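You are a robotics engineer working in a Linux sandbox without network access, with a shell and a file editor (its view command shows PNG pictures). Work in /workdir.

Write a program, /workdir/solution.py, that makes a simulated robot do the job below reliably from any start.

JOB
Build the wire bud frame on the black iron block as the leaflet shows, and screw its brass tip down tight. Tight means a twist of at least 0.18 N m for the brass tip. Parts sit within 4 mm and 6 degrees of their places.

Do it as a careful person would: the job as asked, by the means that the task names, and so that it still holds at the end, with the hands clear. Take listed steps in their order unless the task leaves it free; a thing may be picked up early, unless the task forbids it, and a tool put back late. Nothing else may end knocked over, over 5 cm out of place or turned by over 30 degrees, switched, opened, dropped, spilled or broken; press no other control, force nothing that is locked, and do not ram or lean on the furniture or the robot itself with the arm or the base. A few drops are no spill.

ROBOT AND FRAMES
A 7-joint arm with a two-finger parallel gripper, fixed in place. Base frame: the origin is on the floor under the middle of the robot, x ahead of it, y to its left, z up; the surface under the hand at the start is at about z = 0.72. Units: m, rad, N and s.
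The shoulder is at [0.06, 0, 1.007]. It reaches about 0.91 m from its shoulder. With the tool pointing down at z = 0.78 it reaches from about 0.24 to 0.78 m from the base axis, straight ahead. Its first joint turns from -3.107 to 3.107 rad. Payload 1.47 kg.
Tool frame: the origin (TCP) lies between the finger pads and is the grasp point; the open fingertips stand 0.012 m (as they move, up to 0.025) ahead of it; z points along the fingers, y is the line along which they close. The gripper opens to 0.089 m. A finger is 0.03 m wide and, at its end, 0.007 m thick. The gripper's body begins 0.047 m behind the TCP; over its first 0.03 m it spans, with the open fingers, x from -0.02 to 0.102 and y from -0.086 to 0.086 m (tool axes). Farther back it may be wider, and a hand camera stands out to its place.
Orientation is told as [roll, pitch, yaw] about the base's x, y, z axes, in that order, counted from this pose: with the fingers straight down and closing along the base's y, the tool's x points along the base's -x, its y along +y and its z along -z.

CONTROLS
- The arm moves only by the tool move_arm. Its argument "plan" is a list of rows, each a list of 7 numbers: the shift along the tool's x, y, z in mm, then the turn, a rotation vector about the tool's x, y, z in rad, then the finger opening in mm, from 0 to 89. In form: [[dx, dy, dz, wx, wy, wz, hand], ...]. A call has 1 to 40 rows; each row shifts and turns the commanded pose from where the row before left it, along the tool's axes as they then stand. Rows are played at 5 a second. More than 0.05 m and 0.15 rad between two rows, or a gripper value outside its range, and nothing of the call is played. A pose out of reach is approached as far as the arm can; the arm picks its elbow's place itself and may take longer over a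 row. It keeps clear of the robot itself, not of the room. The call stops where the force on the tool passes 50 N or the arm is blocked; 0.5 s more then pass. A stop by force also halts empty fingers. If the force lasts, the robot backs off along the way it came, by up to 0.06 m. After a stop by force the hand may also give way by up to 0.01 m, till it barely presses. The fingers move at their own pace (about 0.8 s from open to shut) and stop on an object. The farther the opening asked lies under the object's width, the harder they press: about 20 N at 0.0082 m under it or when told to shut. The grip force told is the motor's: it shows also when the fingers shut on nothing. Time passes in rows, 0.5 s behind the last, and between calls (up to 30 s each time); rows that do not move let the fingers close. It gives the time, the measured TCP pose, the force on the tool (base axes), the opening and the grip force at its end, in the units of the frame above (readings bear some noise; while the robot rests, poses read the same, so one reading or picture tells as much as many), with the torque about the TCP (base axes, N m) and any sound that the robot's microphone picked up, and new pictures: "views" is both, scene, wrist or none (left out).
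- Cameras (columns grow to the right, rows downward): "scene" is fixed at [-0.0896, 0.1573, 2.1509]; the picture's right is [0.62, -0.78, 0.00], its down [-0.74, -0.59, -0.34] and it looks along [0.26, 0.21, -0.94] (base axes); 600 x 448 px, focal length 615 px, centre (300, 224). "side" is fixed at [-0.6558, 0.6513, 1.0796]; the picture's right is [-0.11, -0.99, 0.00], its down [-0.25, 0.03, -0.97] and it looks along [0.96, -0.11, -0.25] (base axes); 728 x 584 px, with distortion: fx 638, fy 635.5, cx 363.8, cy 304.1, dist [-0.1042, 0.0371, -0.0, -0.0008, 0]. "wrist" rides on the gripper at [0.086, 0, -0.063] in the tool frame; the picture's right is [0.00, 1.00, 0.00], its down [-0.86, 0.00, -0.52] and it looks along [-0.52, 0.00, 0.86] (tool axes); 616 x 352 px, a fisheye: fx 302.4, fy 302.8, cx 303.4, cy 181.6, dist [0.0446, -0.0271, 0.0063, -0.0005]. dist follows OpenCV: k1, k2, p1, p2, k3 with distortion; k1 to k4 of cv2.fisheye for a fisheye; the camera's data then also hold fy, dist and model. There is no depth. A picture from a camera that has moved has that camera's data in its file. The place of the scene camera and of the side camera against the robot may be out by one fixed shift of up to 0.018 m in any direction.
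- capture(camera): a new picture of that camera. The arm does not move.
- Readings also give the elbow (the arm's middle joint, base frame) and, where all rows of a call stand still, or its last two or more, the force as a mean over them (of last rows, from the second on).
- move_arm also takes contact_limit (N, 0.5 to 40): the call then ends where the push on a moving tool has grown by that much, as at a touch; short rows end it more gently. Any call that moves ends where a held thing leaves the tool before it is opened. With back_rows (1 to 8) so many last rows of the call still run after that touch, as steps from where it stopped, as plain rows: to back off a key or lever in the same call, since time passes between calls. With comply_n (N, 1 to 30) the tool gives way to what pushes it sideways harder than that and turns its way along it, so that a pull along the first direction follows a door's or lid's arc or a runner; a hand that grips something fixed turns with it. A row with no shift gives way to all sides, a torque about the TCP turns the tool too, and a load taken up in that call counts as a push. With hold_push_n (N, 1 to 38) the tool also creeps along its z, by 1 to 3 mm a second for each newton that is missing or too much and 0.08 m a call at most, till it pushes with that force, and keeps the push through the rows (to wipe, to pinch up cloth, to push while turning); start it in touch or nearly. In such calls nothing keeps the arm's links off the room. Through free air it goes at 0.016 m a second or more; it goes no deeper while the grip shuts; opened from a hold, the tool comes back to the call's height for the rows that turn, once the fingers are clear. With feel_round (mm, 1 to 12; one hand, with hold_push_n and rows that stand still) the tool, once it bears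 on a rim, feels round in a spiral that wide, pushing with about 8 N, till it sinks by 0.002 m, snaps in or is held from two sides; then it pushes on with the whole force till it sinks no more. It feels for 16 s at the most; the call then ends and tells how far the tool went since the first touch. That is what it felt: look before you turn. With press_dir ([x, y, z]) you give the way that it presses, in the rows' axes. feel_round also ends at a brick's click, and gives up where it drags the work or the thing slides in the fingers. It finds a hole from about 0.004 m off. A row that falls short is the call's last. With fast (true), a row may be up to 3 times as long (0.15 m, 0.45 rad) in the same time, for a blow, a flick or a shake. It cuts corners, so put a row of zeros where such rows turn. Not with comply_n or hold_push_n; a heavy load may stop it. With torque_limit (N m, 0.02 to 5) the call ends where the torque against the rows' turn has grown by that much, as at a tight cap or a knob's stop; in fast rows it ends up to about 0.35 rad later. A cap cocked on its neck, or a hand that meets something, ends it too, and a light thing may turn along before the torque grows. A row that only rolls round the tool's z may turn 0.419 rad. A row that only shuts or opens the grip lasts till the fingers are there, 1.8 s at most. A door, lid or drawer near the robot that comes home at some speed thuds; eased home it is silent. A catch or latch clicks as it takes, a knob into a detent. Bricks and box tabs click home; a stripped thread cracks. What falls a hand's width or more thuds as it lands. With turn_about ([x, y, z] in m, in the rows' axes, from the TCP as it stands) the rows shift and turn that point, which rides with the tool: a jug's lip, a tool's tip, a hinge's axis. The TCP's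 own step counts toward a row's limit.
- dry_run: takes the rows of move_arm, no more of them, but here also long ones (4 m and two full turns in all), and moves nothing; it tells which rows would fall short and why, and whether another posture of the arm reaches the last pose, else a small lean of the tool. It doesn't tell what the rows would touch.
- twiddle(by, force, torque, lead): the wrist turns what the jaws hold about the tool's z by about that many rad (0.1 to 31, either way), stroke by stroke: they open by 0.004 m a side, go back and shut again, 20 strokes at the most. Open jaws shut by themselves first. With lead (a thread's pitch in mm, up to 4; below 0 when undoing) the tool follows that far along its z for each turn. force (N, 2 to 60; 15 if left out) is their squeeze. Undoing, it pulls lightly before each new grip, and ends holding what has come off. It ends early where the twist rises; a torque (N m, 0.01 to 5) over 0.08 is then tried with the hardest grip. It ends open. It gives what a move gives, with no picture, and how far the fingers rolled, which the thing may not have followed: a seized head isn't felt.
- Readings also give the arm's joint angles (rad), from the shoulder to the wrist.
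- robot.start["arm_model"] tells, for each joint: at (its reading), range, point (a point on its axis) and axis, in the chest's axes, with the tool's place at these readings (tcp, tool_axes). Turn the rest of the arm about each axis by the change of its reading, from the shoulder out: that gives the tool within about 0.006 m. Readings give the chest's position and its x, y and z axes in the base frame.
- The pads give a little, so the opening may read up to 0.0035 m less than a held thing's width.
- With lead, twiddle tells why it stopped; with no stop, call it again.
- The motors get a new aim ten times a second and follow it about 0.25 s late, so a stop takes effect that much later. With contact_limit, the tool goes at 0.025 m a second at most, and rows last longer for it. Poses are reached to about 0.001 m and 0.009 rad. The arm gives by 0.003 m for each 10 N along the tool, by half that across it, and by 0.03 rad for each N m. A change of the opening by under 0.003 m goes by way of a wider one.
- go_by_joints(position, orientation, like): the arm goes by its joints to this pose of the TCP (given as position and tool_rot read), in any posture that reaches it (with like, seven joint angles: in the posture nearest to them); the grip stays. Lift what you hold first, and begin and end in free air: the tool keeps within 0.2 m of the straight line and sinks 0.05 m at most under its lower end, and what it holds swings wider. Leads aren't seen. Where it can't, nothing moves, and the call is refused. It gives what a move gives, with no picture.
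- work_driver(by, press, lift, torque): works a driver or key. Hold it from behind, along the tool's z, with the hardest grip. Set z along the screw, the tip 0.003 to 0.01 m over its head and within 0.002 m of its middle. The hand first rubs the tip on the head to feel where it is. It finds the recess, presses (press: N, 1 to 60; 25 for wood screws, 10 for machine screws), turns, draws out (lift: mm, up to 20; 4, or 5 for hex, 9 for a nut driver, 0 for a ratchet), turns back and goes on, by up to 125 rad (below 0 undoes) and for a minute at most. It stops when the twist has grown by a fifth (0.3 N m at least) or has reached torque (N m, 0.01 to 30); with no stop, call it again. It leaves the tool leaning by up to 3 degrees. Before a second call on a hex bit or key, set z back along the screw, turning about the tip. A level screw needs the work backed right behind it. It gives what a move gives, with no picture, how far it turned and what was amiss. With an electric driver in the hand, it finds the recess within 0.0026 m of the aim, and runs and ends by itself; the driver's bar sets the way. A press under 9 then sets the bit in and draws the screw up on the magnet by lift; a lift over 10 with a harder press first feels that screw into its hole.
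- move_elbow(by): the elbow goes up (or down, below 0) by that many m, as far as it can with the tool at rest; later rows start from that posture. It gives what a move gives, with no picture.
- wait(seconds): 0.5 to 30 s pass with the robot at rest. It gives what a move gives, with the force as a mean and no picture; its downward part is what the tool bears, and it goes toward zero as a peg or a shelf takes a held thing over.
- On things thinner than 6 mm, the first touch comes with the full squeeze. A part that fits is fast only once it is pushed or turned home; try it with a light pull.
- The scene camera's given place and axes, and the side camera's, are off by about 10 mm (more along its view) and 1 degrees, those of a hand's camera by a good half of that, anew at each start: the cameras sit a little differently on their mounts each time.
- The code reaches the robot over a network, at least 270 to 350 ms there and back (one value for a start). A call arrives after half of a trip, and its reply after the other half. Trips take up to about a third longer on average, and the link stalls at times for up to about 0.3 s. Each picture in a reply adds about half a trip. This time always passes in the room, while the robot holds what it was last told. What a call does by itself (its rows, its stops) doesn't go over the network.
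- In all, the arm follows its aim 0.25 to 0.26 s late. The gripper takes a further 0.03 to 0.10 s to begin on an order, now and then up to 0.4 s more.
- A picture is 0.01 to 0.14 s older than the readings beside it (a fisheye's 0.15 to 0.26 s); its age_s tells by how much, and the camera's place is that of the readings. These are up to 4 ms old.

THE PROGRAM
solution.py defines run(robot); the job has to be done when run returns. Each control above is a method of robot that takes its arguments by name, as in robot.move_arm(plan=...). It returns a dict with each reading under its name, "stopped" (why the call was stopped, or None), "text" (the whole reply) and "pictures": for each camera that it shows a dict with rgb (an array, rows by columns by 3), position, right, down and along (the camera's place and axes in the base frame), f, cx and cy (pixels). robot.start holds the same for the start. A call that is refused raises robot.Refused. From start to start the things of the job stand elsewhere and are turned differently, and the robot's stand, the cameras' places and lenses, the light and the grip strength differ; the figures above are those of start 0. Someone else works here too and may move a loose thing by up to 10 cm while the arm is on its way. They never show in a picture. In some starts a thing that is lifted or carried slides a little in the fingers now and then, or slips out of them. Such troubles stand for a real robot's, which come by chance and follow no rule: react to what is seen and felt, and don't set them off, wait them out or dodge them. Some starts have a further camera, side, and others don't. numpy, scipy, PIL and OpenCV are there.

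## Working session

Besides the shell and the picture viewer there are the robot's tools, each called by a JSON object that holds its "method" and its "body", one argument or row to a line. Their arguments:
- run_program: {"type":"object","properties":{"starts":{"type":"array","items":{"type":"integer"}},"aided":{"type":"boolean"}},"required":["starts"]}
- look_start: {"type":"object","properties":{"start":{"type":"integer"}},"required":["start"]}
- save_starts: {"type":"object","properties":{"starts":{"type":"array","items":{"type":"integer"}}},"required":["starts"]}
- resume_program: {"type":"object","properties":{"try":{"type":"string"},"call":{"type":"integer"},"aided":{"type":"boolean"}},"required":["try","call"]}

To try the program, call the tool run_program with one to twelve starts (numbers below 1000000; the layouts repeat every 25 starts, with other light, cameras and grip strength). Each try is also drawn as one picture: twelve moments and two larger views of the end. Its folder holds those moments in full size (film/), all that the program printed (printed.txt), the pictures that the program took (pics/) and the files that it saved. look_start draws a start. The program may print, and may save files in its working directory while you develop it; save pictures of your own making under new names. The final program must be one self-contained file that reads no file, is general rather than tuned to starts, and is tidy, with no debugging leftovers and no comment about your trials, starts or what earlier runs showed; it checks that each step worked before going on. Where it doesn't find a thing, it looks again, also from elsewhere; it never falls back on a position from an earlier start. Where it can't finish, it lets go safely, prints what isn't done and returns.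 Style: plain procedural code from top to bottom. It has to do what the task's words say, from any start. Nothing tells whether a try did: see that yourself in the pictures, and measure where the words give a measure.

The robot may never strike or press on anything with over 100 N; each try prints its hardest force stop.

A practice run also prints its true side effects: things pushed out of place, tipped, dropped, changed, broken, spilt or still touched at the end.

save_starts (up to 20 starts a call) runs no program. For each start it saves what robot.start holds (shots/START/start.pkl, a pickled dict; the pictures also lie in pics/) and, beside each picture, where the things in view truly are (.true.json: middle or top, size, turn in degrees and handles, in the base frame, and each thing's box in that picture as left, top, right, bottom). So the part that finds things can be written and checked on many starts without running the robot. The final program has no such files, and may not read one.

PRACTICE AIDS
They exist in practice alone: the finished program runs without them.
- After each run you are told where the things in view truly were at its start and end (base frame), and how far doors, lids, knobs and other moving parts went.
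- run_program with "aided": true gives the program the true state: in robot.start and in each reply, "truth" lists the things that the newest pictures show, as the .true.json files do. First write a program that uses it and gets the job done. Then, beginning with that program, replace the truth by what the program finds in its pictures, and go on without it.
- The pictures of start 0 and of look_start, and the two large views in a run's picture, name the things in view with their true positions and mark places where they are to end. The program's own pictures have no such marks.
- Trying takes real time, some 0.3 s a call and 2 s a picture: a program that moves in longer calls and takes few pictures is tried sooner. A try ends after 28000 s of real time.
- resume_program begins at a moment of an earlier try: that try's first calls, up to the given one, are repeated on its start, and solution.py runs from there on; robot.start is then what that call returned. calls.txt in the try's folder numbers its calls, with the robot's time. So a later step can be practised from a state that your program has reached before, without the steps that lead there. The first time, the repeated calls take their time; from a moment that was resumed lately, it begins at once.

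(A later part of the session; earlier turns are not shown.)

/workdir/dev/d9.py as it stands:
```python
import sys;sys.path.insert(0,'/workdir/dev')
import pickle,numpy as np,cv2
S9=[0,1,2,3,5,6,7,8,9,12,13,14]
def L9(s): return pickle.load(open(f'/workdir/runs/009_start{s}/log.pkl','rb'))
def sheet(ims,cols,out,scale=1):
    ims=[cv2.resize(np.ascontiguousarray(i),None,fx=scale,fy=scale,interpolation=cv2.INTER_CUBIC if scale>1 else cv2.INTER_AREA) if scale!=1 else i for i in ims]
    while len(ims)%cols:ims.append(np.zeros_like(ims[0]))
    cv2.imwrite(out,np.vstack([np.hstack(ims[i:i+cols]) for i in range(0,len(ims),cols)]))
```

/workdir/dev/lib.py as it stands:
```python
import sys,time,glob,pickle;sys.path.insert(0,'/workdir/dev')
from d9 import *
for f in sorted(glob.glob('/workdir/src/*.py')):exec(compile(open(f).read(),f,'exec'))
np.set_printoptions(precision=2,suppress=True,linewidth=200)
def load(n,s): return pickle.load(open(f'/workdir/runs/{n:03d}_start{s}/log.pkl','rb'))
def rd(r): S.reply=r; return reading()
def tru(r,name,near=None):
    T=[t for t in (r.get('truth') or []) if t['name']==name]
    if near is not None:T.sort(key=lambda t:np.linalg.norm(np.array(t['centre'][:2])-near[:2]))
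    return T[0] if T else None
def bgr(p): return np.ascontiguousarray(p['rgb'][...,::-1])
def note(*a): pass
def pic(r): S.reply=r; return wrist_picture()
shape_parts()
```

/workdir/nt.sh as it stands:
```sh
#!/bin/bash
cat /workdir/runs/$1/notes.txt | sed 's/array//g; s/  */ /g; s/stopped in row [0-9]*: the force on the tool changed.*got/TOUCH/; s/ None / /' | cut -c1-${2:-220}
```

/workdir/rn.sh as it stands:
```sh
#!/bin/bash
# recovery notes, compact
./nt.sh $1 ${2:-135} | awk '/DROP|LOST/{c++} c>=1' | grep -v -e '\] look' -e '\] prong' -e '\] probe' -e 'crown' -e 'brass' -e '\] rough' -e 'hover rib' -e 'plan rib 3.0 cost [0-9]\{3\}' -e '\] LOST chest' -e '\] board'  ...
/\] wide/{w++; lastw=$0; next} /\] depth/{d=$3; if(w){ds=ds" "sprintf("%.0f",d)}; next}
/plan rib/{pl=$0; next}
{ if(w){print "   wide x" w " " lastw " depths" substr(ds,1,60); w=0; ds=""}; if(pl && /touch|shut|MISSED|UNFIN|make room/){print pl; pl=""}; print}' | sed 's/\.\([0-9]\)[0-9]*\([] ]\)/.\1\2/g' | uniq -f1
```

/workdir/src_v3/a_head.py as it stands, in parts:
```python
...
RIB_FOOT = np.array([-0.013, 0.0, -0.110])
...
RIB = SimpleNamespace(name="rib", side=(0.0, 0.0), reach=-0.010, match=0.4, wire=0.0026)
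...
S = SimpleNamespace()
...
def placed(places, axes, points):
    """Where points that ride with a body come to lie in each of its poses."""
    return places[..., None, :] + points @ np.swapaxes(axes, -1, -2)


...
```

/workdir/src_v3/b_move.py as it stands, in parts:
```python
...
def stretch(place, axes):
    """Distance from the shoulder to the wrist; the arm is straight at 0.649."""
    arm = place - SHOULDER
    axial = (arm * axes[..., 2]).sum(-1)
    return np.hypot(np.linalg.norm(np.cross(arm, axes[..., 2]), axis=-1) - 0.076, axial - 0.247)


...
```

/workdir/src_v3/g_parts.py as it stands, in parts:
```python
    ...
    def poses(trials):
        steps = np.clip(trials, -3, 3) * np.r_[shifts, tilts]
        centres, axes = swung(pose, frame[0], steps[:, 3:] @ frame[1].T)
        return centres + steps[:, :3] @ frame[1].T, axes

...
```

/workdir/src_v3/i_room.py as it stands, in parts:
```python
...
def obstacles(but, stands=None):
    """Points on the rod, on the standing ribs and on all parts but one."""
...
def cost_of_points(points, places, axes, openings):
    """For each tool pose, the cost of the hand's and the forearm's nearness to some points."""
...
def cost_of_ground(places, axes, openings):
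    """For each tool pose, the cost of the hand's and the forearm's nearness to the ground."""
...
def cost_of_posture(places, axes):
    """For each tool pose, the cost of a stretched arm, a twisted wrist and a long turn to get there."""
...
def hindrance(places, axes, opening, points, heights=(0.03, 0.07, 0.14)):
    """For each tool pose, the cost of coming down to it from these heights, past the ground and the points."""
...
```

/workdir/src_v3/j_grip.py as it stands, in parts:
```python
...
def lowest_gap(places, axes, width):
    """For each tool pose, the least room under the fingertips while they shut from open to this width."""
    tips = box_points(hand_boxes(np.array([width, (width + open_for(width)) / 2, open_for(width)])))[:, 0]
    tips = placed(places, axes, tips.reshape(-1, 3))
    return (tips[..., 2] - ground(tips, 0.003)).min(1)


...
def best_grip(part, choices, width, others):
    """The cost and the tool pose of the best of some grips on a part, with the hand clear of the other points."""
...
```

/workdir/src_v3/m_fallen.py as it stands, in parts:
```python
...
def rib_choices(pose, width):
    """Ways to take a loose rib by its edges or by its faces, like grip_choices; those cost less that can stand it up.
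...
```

```bash
cd /workdir && for s in 3 28 53; do echo == $s; ./nt.sh 032_start$s 200 | grep -v -e '] board -\?1' -e mount -e leaflet; done
```

```text
== 3
[13|71] at [-0.61 -0.88 -0.36] 0.608
[14|73] TEST 0.200 0 32.000 ([16.8, -13.5, 15.5], 45.0, 3)
[25|94] slide [ 1.7 1.7 1.8 1.6 1.8 1.8 -0.5] [-1.1 0.3 -0.8]
[29|101] slide [ 2. 1.9 1.7 -1.2] [ 0.8 -0.4 0.4]
[31|107] sink 17.816 [-0.2 -0.6 4.5] 32.000 ([17.0, -13.3, 16.1], 45.0, 3)
[32|109] board now [([0.53, 0.275, 0.733], -45.0)]
[34|113] TEST 0.200 -0.035 33.000 ([18.7, -13.3, 18.4], 45.0, 4)
[46|135] slide [ 1.4 1.4 1.3 1.4 1.3 1.3 1.5 -1.1] [ 0. -0.2 0.1]
[48|138] slide [ 0.5 -1.1] [ 0.3 -1.1 0. ]
[50|144] sink 17.941 [ 0.8 -0.9 2.7] 32.500 ([18.5, -13.1, 17.7], 45.0, 4)
[51|146] board now [([0.53, 0.275, 0.733], -45.0)]
[53|150] TEST 0.200 0.050 32.100 ([17.9, -13.4, 17.5], 45.0, 4)
[61|166] slide [ 1.4 1.5 1.5 -0.3] [-0.2 0.2 0.8]
[65|173] slide [ 1.9 1.1 0. -0.3] [-0.5 -1.3 2.1]
[67|179] sink 17.726 [-1.1 -0.2 5. ] 32.100 ([17.5, -13.4, 18.2], 45.0, 3)
[68|181] board now [([0.53, 0.275, 0.733], -45.0)]
[70|185] TEST 0.200 -0.070 32.700 ([18.7, -14.3, 17.4], 45.0, 4)
[81|205] slide [ 1.7 1.6 1.4 1.5 1.6 0.1 -2.5] [ 0. 0. -0.1]
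[95|228] slide [3.5 2.9 2.8 2.7 2.3 2. 1.8 1.6 1.4 1. 0.7 0.8 0.6 0.5] [-3.2 -1.9 0.9]
[96|231] retry 32.100 ([16.9, -12.8, 16.9], 42.0, 14)
[107|250] slide [ 1.2 1.4 1.2 1.3 1.2 1.2 1.3 -1.3] [-0.5 -0.2 -0.6]
[116|265] slide [ 2.7 2.6 2.1 2. 1.8 1.3 1.5 1.4 -0.2] [-0.9 -0.5 0.1]
[118|271] sink 16.187 [0.1 0.9 2.5] 32.100 ([16.2, -13.3, 17.9], 45.0, 5)
[119|273] board now [([0.534, 0.279, 0.733], -45.0)]
[121|277] TEST 0.200 0.070 32.600 ([19.3, -14.5, 11.5], 45.0, 3)
[130|295] slide [ 1.6 1.3 1.4 1.5 -0.6] [-0.5 -0.5 -0.9]
[142|315] slide [ 4.8 4.5 4. 3.5 3.5 2.9 2.8 2. 1.5 1.1 0.3 -0. ] [-2.8 -2.4 1.7]
[144|320] sink 17.697 [-2.1 -2.4 4.7] 32.500 ([18.8, -13.3, 10.9], 46.0, 0)
[145|322] board now [([0.537, 0.281, 0.733], -45.0)]
[147|327] TEST 0.200 -0.100 32.800 ([21.6, -15.3, 5.3], 45.0, 6)
[160|351] slide [ 1.5 1.6 1.5 1.4 1.4 1.6 1.7 0.2 -0.6] [ 0.6 -0.2 3. ]
[174|374] slide [5.6 5.6 5.4 5.1 5. 4.8 4.3 4.3 3.9 3.7 3.4 3.1 2.5 2.5] [-3. -2. 1.6]
[175|376] retry 32.500 ([19.4, -14.4, 3.7], 42.0, 8)
[184|393] slide [ 1.5 1.5 1.5 1.6 1.8 -0.1] [-0.8 -0.3 -0.4]
[198|416] slide [5.1 5.1 4.9 4.7 4.6 4.3 4.2 4.1 3.8 3.9 3.4 2.8 2. 1.4] [-2.5 -1.9 1.4]
[199|418] retry 32.300 ([19.3, -14.4, 3.4], 47.0, 9)
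[208|435] slide [ 1.8 1.4 1.8 1.5 1. -1.3] [1.6 0.2 3.3]
[222|458] slide [5.4 5. 4.8 4.8 4.6 4.5 4.5 4.1 4.1 3.9 3.5 3.5 2.3 1.2] [-0.7 -1.4 1.2]
[222|458] gave up
== 28
[13|72] at [ 0.71 0.26 -0.24] 0.607
[14|74] TEST 0.200 0 32.400 ([18.3, -13.6, 16.0], 45.0, 2)
[25|95] slide [ 1.4 1.4 1.5 1.3 1.5 0.3 -3.1] [ 0.2 -0.5 -0.9]
[28|100] slide [ 1.9 1.9 -0.7] [-1. 0.8 -0.6]
[30|106] sink 18.392 [1.1 0. 4.6] 32.400 ([18.5, -14.3, 17.1], 45.0, 3)
[31|108] board now [([0.53, 0.275, 0.733], -45.0)]
[33|111] TEST 0.200 -0.035 32.900 ([18.8, -13.8, 19.0], 45.0, 4)
[46|135] slide [ 1.5 1.5 1.5 1.7 1.7 1.5 1.7 1.5 -1.2] [-0.6 0.4 -0.6]
[50|142] slide [ 2.4 0.9 0.2 -0.3] [-0.4 0.6 0.5]
[52|148] sink 17.974 [ 0.7 -1.1 3.6] 32.400 ([18.8, -13.7, 18.6], 45.0, 4)
[53|150] board now [([0.53, 0.275, 0.733], -45.0)]
[55|153] TEST 0.200 0.050 32.200 ([17.1, -13.5, 17.9], 45.0, 4)
[63|169] slide [ 1.4 1.5 1.4 -0. ] [-0.7 0. -0.7]
[68|177] slide [ 2.3 2.2 1.7 1.4 -0.1] [-0.3 -1.2 3.7]
[70|183] sink 17.651 [-1. 0.1 3.7] 31.800 ([17.1, -13.9, 18.5], 45.0, 3)
[71|185] board now [([0.53, 0.275, 0.733], -45.0)]
[73|188] TEST 0.200 -0.070 32.500 ([17.8, -13.3, 18.8], 45.0, 4)
[86|212] slide [ 1.4 1.6 1.4 1.5 1.4 1.6 1.4 1.3 -0.9] [ 0.3 -0.3 -0.5]
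[98|232] slide [ 2.8 2.5 2. 1.9 1.4 1.6 1.4 1.1 0.9 0.6 0.3 -0.4] [-2.6 -3.2 2.9]
[100|238] sink 12.324 [-1.4 -2.5 2. ] 32.500 ([16.9, -12.0, 18.6], 44.0, 6)
[101|240] board now [([0.531, 0.276, 0.733], -45.0)]
[103|244] TEST 0.200 0.070 32.100 ([17.7, -13.5, 19.7], 45.0, 4)
[114|265] slide [ 1.5 1.5 1.5 1.4 1.5 1.3 -1.1] [-0.4 0.2 -0.7]
[128|288] slide [ 4.3 3.9 3.7 3.4 3.2 2.6 2.5 2.4 1.9 1.3 1. 0.8 0.3 -0.5] [-2.6 -2.3 2.1]
[130|294] sink 14.976 [-2. -1.9 2.1] 32.200 ([15.3, -12.2, 20.4], 45.0, 6)
[131|296] board now [([0.534, 0.278, 0.733], -45.0)]
[133|300] TEST 0.200 -0.100 32.800 ([19.5, -14.2, 18.3], 45.0, 4)
[139|313] slide [ 0.6 -1.3] [ 1.5 -0.9 1.7]
[141|316] slide [ 4. -0.7] [ 0.1 -0.8 -1.5]
[143|322] sink 14.883 [-0.2 0.2 4.8] 32.800 ([18.6, -14.4, 21.9], 39.0, 10)
[144|324] board now [([0.533, 0.278, 0.733], -45.0)]
[146|328] TEST 0.200 0.100 19.100 ([9.2, -3.7, 42.0], 69.0, 26)
[151|340] slide [-2.1] [0.2 0.1 0.5]
[152|342] slide [-0.5] [-0.3 0.3 -0.2]
[154|347] sink 34.841 [-0.2 0.1 -0.7] 19.100 ([48.7, -1.8, 64.2], 45.0, 4)
[155|349] board now [([0.533, 0.278, 0.733], -45.0)]
[157|354] TEST 0.200 -0.020 19.300 ([17.0, -9.1, 61.4], 45.0, 4)
[162|366] slide [-1.9] [-0.4 -0.7 0.3]
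[163|368] slide [-0.6] [-1.2 0.6 0.4]
[165|374] sink 42.859 [-0.5 -0.5 -0.2] 19.300 ([53.0, -10.0, 66.1], 45.0, 4)
[166|376] board now [([0.533, 0.278, 0.733], -45.0)]
[168|382] TEST 0.200 -0.130 19.400 ([17.7, -9.1, 61.2], 45.0, 4)
[173|394] slide [-1.5] [-0.6 0.2 -0.3]
[175|397] slide [ 0.4 -4.9] [0.8 0.4 0.4]
[177|403] sink 40.343 [-1.5 -0.2 4.4] 19.400 ([53.2, -17.6, 68.5], 45.0, 4)
[178|406] board now [([0.533, 0.278, 0.733], -45.0)]
== 53
[13|72] at [0. 0.57 0.08] 0.607
[14|74] TEST 0.200 0 32.500 ([18.1, -13.3, 16.2], 45.0, 2)
[26|97] slide [ 1.3 1.5 1.6 1.3 1.3 1.3 0.5 -3.5] [-0.7 -0.3 -0.7]
[29|103] slide [ 1.7 1.7 -1.3] [-0.4 0.1 -0.5]
[31|109] sink 18.142 [ 1.2 -1. 2.6] 32.500 ([18.4, -13.6, 16.9], 45.0, 4)
[32|111] board now [([0.53, 0.275, 0.733], -45.0)]
[34|114] TEST 0.200 -0.035 32.300 ([18.2, -13.9, 18.4], 45.0, 4)
[47|140] slide [ 1.8 1.5 1.8 1.4 1.5 1.3 1.2 0.5 -2.9] [ 0.1 0.1 -1.2]
[51|147] slide [ 2. 1.9 0.5 -0.1] [-0.8 -1. 0.3]
[53|153] sink 16.374 [ 1. -1.5 3.4] 32.300 ([17.3, -13.2, 19.3], 45.0, 5)
[54|155] board now [([0.53, 0.275, 0.733], -45.0)]
[56|158] TEST 0.200 0.050 32.700 ([18.2, -13.6, 11.3], 45.0, 0)
[66|178] slide [ 1.4 1.5 1.4 1.1 0. -4. ] [-0.5 0.3 -0.4]
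[69|183] slide [ 1. 0.5 -0.6] [-1.3 -1.1 1.8]
[71|190] sink 18.136 [-0.1 0. 4.5] 32.700 ([18.1, -13.1, 11.2], 47.0, 0)
[72|192] board now [([0.53, 0.275, 0.733], -45.0)]
[74|195] TEST 0.200 -0.070 32.400 ([18.9, -13.6, 8.8], 45.0, 2)
[85|217] slide [ 1.6 1.8 1.8 1.5 1.6 1. -1.8] [-0.2 0. 1. ]
[89|224] slide [ 2.1 1.3 0.5 -0.4] [-1.3 -1.2 2.7]
[91|230] sink 17.911 [-0.6 0.8 3. ] 32.400 ([18.6, -14.1, 8.3], 44.0, 2)
[92|232] board now [([0.53, 0.275, 0.733], -45.0)]
[94|236] TEST 0.200 0.070 32.600 ([18.7, -13.9, 6.5], 45.0, 3)
[102|252] slide [ 1.4 1.5 1.2 -0.7] [ 0.2 0.1 -1.1]
[108|262] slide [ 2.7 1.8 1.3 0.7 0.4 -0.7] [-2.3 -2.6 2.6]
[110|268] sink 17.523 [-4. -2.4 3.2] 32.600 ([18.1, -13.2, 7.4], 45.0, 4)
[111|271] board now [([0.53, 0.275, 0.733], -45.0)]
[113|275] TEST 0.200 -0.100 32.400 ([18.1, -13.1, 5.5], 45.0, 3)
[124|296] slide [ 1.4 1.5 1.6 1.7 1.4 1.1 -1.3] [0.9 0.1 1.7]
[138|320] slide [5. 4.2 4. 4.1 3.4 3.1 3. 3. 2.9 2.6 2.4 2.2 2.2 1.8] [-3.6 -2.1 2.2]
[139|323] retry 31.600 ([15.6, -13.1, 5.2], 41.0, 12)
[149|341] slide [ 1.5 1.8 1.5 1.6 1.5 0.9 -2.7] [-0.4 -0.8 0.1]
[161|362] slide [ 3.6 3.1 3.1 2.8 2.7 2.5 2.3 2. 1.6 1.3 1.1 -0.1] [-1.6 -0.8 2.4]
[163|368] sink 16.767 [-1.1 -0.2 3.4] 31.600 ([15.4, -13.3, 5.8], 45.0, 3)
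[164|370] board now [([0.535, 0.28, 0.733], -45.0)]
[166|374] TEST 0.200 0.100 32.600 ([19.4, -14.9, 4.9], 44.0, 5)
[184|408] slide [ 1.4 1.6 1.7 1.3 0.9 0.5 0.5 0.1 0.5 0.4 0.1 0.3 0.3 -0.1] [ 0.6 -0.8 0.5]
[198|432] slide [6.3 6.4 6.5 6.5 6.5 6.6 6.5 6.5 6.5 6.6 6.8 6.9 7.1 7.3] [-3.4 -3.6 3.3]
[199|434] retry 32.500 ([18.2, -13.9, 9.7], 48.0, 6)
[203|444] slide [-1.8] [ 0.4 -0.3 0.2]
[217|468] slide [1.6 1.9 1.8 1.9 1.8 1.8 1.9 1.9 1.8 1.8 1.9 2. 1.7 2. ] [-0.4 -0.8 2.7]
[218|470] retry 32.500 ([18.1, -13.8, 9.3], 42.0, 10)
[222|480] slide [-1.8] [-0.4 0. -0.6]
[236|504] slide [1.7 1.7 2. 1.9 1.8 1.8 1.8 1.8 1.9 1.7 1.8 1.7 1.7 1.7] [-0.1 -0.1 2.1]
[236|504] gave up
```

```bash
cd /workdir && cat > dev/w8.py <<'EOF'
exec(open('dev/lib.py').read())
L=load(30,159)
i=[i for i,r in enumerate(L) if r['tag']=='hover' and i>130][0]
r=L[i]; vars(S).update(r['state']); S.reply=r
pose=S.poses['rib']; print(pose[0]*1000,pose[1],[t.filled for t in S.slots],[t.filled for t in S.holders])
print('leaflet',S.leaflet,'block',S.block, S.boards)
others = np.vstack([obstacles(RIB, None), placed(*pose, RIB.points)])
ch=list(rib_choices(pose,31.))
for c in ch:
    if abs(c[2])<0.31 and c[3]<9 or abs(c[2])<.01:
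        cost,g=best_grip(RIB,[c],31.,others)
        if g is None: continue
        pl,ax=g[0][None],g[1][None]; o=np.array([53.])
        print(((c[0]-pose[0])@pose[1]-RIB_FOOT)*1000,'lean %.1f c0 %.1f cost %.1f'%(c[2],c[3],cost),'ground',cost_of_ground(pl,ax,o),'pts',cost_of_points(others,pl,ax,o),'post',cost_of_posture(pl,ax),'gap',lowest_gap(pl,ax,31.)*1000,'hind',hindrance(pl,ax,53.,others), stretch(*g))
EOF
python3 dev/w8.py; ./rn.sh 030_start159 | head -30
```

```text
[280.46 668.07 740.28] [[-0.73  0.12  0.67]
 [ 0.68  0.09  0.72]
 [ 0.02  0.99 -0.15]] [True, True, True, True, False, False, False, False] [False, False, False, True, False, True, False, True]
leaflet (array([0.48, 0.67, 0.72]), np.float64(0.9210118700461443)) block [0.39 0.47 0.75] {1: (array([0.17, 0.7 , 0.73]), np.float64(0.8061241311918073)), -1: (array([0.61, 0.28, 0.73]), np.float64(0.7847599121718807))}
[ 0.  1. 10.] lean 0.0 c0 20.0 cost 21.3 ground [0.] pts [0.] post [0.79] gap [2.5] hind [0.79] 0.5655032834720566
[ 0.  1. 10.] lean 0.0 c0 20.0 cost 23.2 ground [0.] pts [0.] post [3.06] gap [2.5] hind [3.06] 0.561038469466597
[14. -2. 52.] lean 0.0 c0 24.2 cost 136.6 ground [0.] pts [0.] post [0.42] gap [2.5] hind [0.42] 0.6086929511089266
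[14. -2. 52.] lean 0.0 c0 24.2 cost 141.8 ground [0.] pts [0.] post [5.6] gap [2.5] hind [5.6] 0.6086929511089266
[ 26.8  -2.  100. ] lean -0.3 c0 3.4 cost 363.0 ground [0.] pts [1.26] post [258.15] gap [2.5] hind [259.41] 0.7241366566725687
[ 26.8  -2.  100. ] lean -0.2 c0 2.4 cost 311.3 ground [0.] pts [1.28] post [207.08] gap [2.5] hind [208.36] 0.6986151262914447
[ 26.8  -2.  100. ] lean -0.1 c0 1.4 cost 260.2 ground [0.] pts [1.28] post [156.18] gap [2.5] hind [157.46] 0.6731700300661667
[ 26.8  -2.  100. ] lean 0.0 c0 0.4 cost 224.0 ground [0.] pts [0.] post [123.54] gap [2.5] hind [123.54] 0.6568607114344607
[ 26.8  -2.  100. ] lean 0.0 c0 20.4 cost 136.1 ground [0.] pts [0.29] post [2.8] gap [2.5] hind [3.1] 0.6308560163524504
[ 24.5  -2.  114. ] lean -0.3 c0 4.6 cost 377.9 ground [1.47] pts [0.] post [271.09] gap [2.5] hind [272.56] 0.7305509653574355
[ 24.5  -2.  114. ] lean -0.2 c0 3.6 cost 329.0 ground [0.15] pts [0.] post [223.93] gap [2.5] hind [224.09] 0.706983245247643
[ 24.5  -2.  114. ] lean -0.1 c0 2.6 cost 281.8 ground [0.] pts [0.] post [177.06] gap [2.5] hind [177.06] 0.6835555618351673
[ 24.5  -2.  114. ] lean 0.0 c0 1.6 cost 248.8 ground [0.] pts [0.] post [147.08] gap [2.5] hind [147.08] 0.668575849033111
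[ 24.5  -2.  114. ] lean 0.0 c0 21.6 cost 138.8 ground [0.] pts [0.57] post [3.95] gap [2.5] hind [4.52] 0.6447409976243526
[44|124] DROP 3 7 30
[66|223] ribstereo 0.6 [366.6 643.8 733.1] [0.0 0.1 0.9] [ 0.9 0.3 -0.1]
[66|223] stand 100.0 []
[66|223] bed [100.8 101.4 104.3 104.3] [329.1 646.4 863.4]
[66|223] plan rib 31.0 cost 26.2 25.5 gap [2.5] lean 0.1 0.0 roll -0.339
[66|223] make room [209.7 631.4 728.7]
[83|282] ribstereo 0.7 [366.3 644.0 732.9] [0.0 0.1 0.9] [ 0.9 0.3 -0.1]
[83|282] stand 100.0 []
[83|282] bed [ 96.7 97.3 100.2 104.2 ] [334.0 653.1 868.8]
[83|282] plan rib 31.0 cost 25.9 25.1 gap [2.5] lean 0.1 0.0 roll -0.345
[83|282] make room [179.7 660.4 728.7]
[101|338] ribstereo 0.7 [366.3 643.8 732.6] [0.0 0.1 0.9] [ 0.9 0.3 -0.1]
[101|338] stand 100.0 []
[101|338] bed [ 92.6 93.3 96.2 104.2 ] [333.8 653.1 869.1]
[104|355] plan rib 31.0 cost 25.3 25.1 gap [2.5] lean 0.1 0.1 roll -0.344
[107|362] shut 32.4 [ 1.8 -1.1 0.3] [ 0.0 -1.3 0.6]
[108|367] heldrib 0.7 [-0.2 3.6 0.1] [-1.0 -0.4 2. ] 32.400
[108|367] stand 100.0 []
[109|370] bed [ 3.4 3.7 33.0 92.2] [241.2 622.6 772. ]
[121|410] ribstereo 0.7 [279.6 664.7 740.9] [0.1 0.1 0.9] [ 0.6 0.7 -0.1]
[121|410] stand 100.0 []
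[121|410] bed [ 1.5 1.9 13.3 13.4 ] [223.8 587.8 779.5 ]
[124|430] plan rib 31.0 cost 20.1 20.0 gap [2.5] lean 0.0 0.1 roll -0.496
[127|437] shut 32.9 [0.1 0.7 0.4] [-0.0 0.2 0.4]
[128|442] heldrib 0.4 [0.2 1.3 1.5] [ 2.4 -1.3 1.6] 32.900
[128|442] stand 100.0 []
[129|445] bed [ 0.6 0.7 30.3 93.1] [223.9 587.3 780.3]
[141|483] ribstereo 0.7 [280.4 668.0 740.2] [0.1 0.0 0.9] [ 0.6 0.7 -0.1]
[141|483] stand 100.0 []
[141|483] bed [ 1.5 1.8 13.3 13.4] [223.6 587.7 781.5]
```

```bash
cd /workdir && for s in 153 167 154 157; do echo == $s; ./rn.sh 030_start$s | tail -5; done; python3 - <<'EOF'
exec(open('dev/lib.py').read())
ims=[]
for s in (153,167):
    L=load(30,s); r=[r for r in L if r['pictures'] and r['tag']=='ribstereo'][-1]
    ims.append(bgr(r['pictures']['wrist']))
    r=[r for r in L if r['pictures'] and r['tag']=='ribsearch'][-2]
    ims.append(bgr(r['pictures']['wrist']))
cv2.imwrite('/tmp/a.png',np.vstack([np.hstack(ims[:2]),np.hstack(ims[2:])]))
EOF
cat dev/r8.py
```

```text
== 153
[35|98] DROP 2 16 21
[57|200] ribstereo 0.7 [366.2 620.7 723.8] [-0. 0. -1.] [0.0 1. 0. ]
[57|200] plan rib 31.0 cost 118.0 114.0 gap [2.5] lean -0.1 0.1 roll 0.518
[57|200] UNFINISHED a rib has fallen where the hand cannot take it
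== 167
[32|100] DROP 2 12 22
[54|203] ribstereo 0.7 [684.2 10.3 723.8] [ 0.0 0. -1. ] [0.5 0.8 0.0]
[54|203] plan rib 31.0 cost 115.9 112.4 gap [2.5] lean 0.0 0.0 roll 1.078
[54|203] UNFINISHED a rib has fallen where the hand cannot take it
== 154
[33|94] DROP 2 8 21
[70|170] DROP 5 8 23
[70|170] LOST heard: thud, thud [0.559, -0.1555, 1.1] [([0.173, 0.048, 0.0], 90), ([0.562, -0.193, 0.8], 3), ([0.561, -0.235, 0.
[114|458] UNFINISHED a rib has fallen and was not found
== 157
[51|132] DROP 3 10 28
[51|132] LOST heard: thud [0.6184, 0.1333, 1.1] [([0.186, 0.143, 0.0], 76)]
[95|418] UNFINISHED a rib has fallen and was not found
exec(open('dev/lib.py').read())
import warnings;warnings.simplefilter('ignore')
D=pickle.load(open('dev/ribset.pkl','rb'))
def note(*a): print(' '.join(np.array2string(x, precision=2, suppress_small=True) if isinstance(x, np.ndarray) else f'{x:.2f}' if isinstance(x, (float,np.floating)) else str(x) for x in a),end=' | ')
for s,i,c,R,st,ps in D[int(sys.argv[1])::2]:
    vars(S).update(st);S.missed=[];[setattr(h,'side',1-2*(k%2)) for k,h in enumerate(S.holders)];t0=time.time();S.pose=within_reach(at_height(S.block,1.05),upright(bearing(S.block)))
    print(s,i,end=' ')
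    sc,pose=fit_rib(ps[3:],(c,R));S.poses[RIB.name]=pose=refit(ps,RIB,pose);print('%.2f'%sc,end=' ')
    cost,grip=plan_rib_grip()
    if cost>=BLOCKED:cost,grip=plan_rib_grip([])
    held=(grip[1].T @ (pose[0] - grip[0]), grip[1].T @ pose[1])
    empty=best_stand(held)[1] or best_bed(held,4.0)[1]
    print('at',(pose[1].T@(grip[0]-pose[0])-RIB_FOOT)[[0,2]].round(3)*1000,'block',sum(in_the_way(grip,x) for x in S.slots+S.holders if x.filled),sum(overlap(placed(*standing(x), RIB.points), placed(*pose, RIB.points)) for x in S.slots+S.holders if x.filled),'%.0fs'%(time.time()-t0))
```

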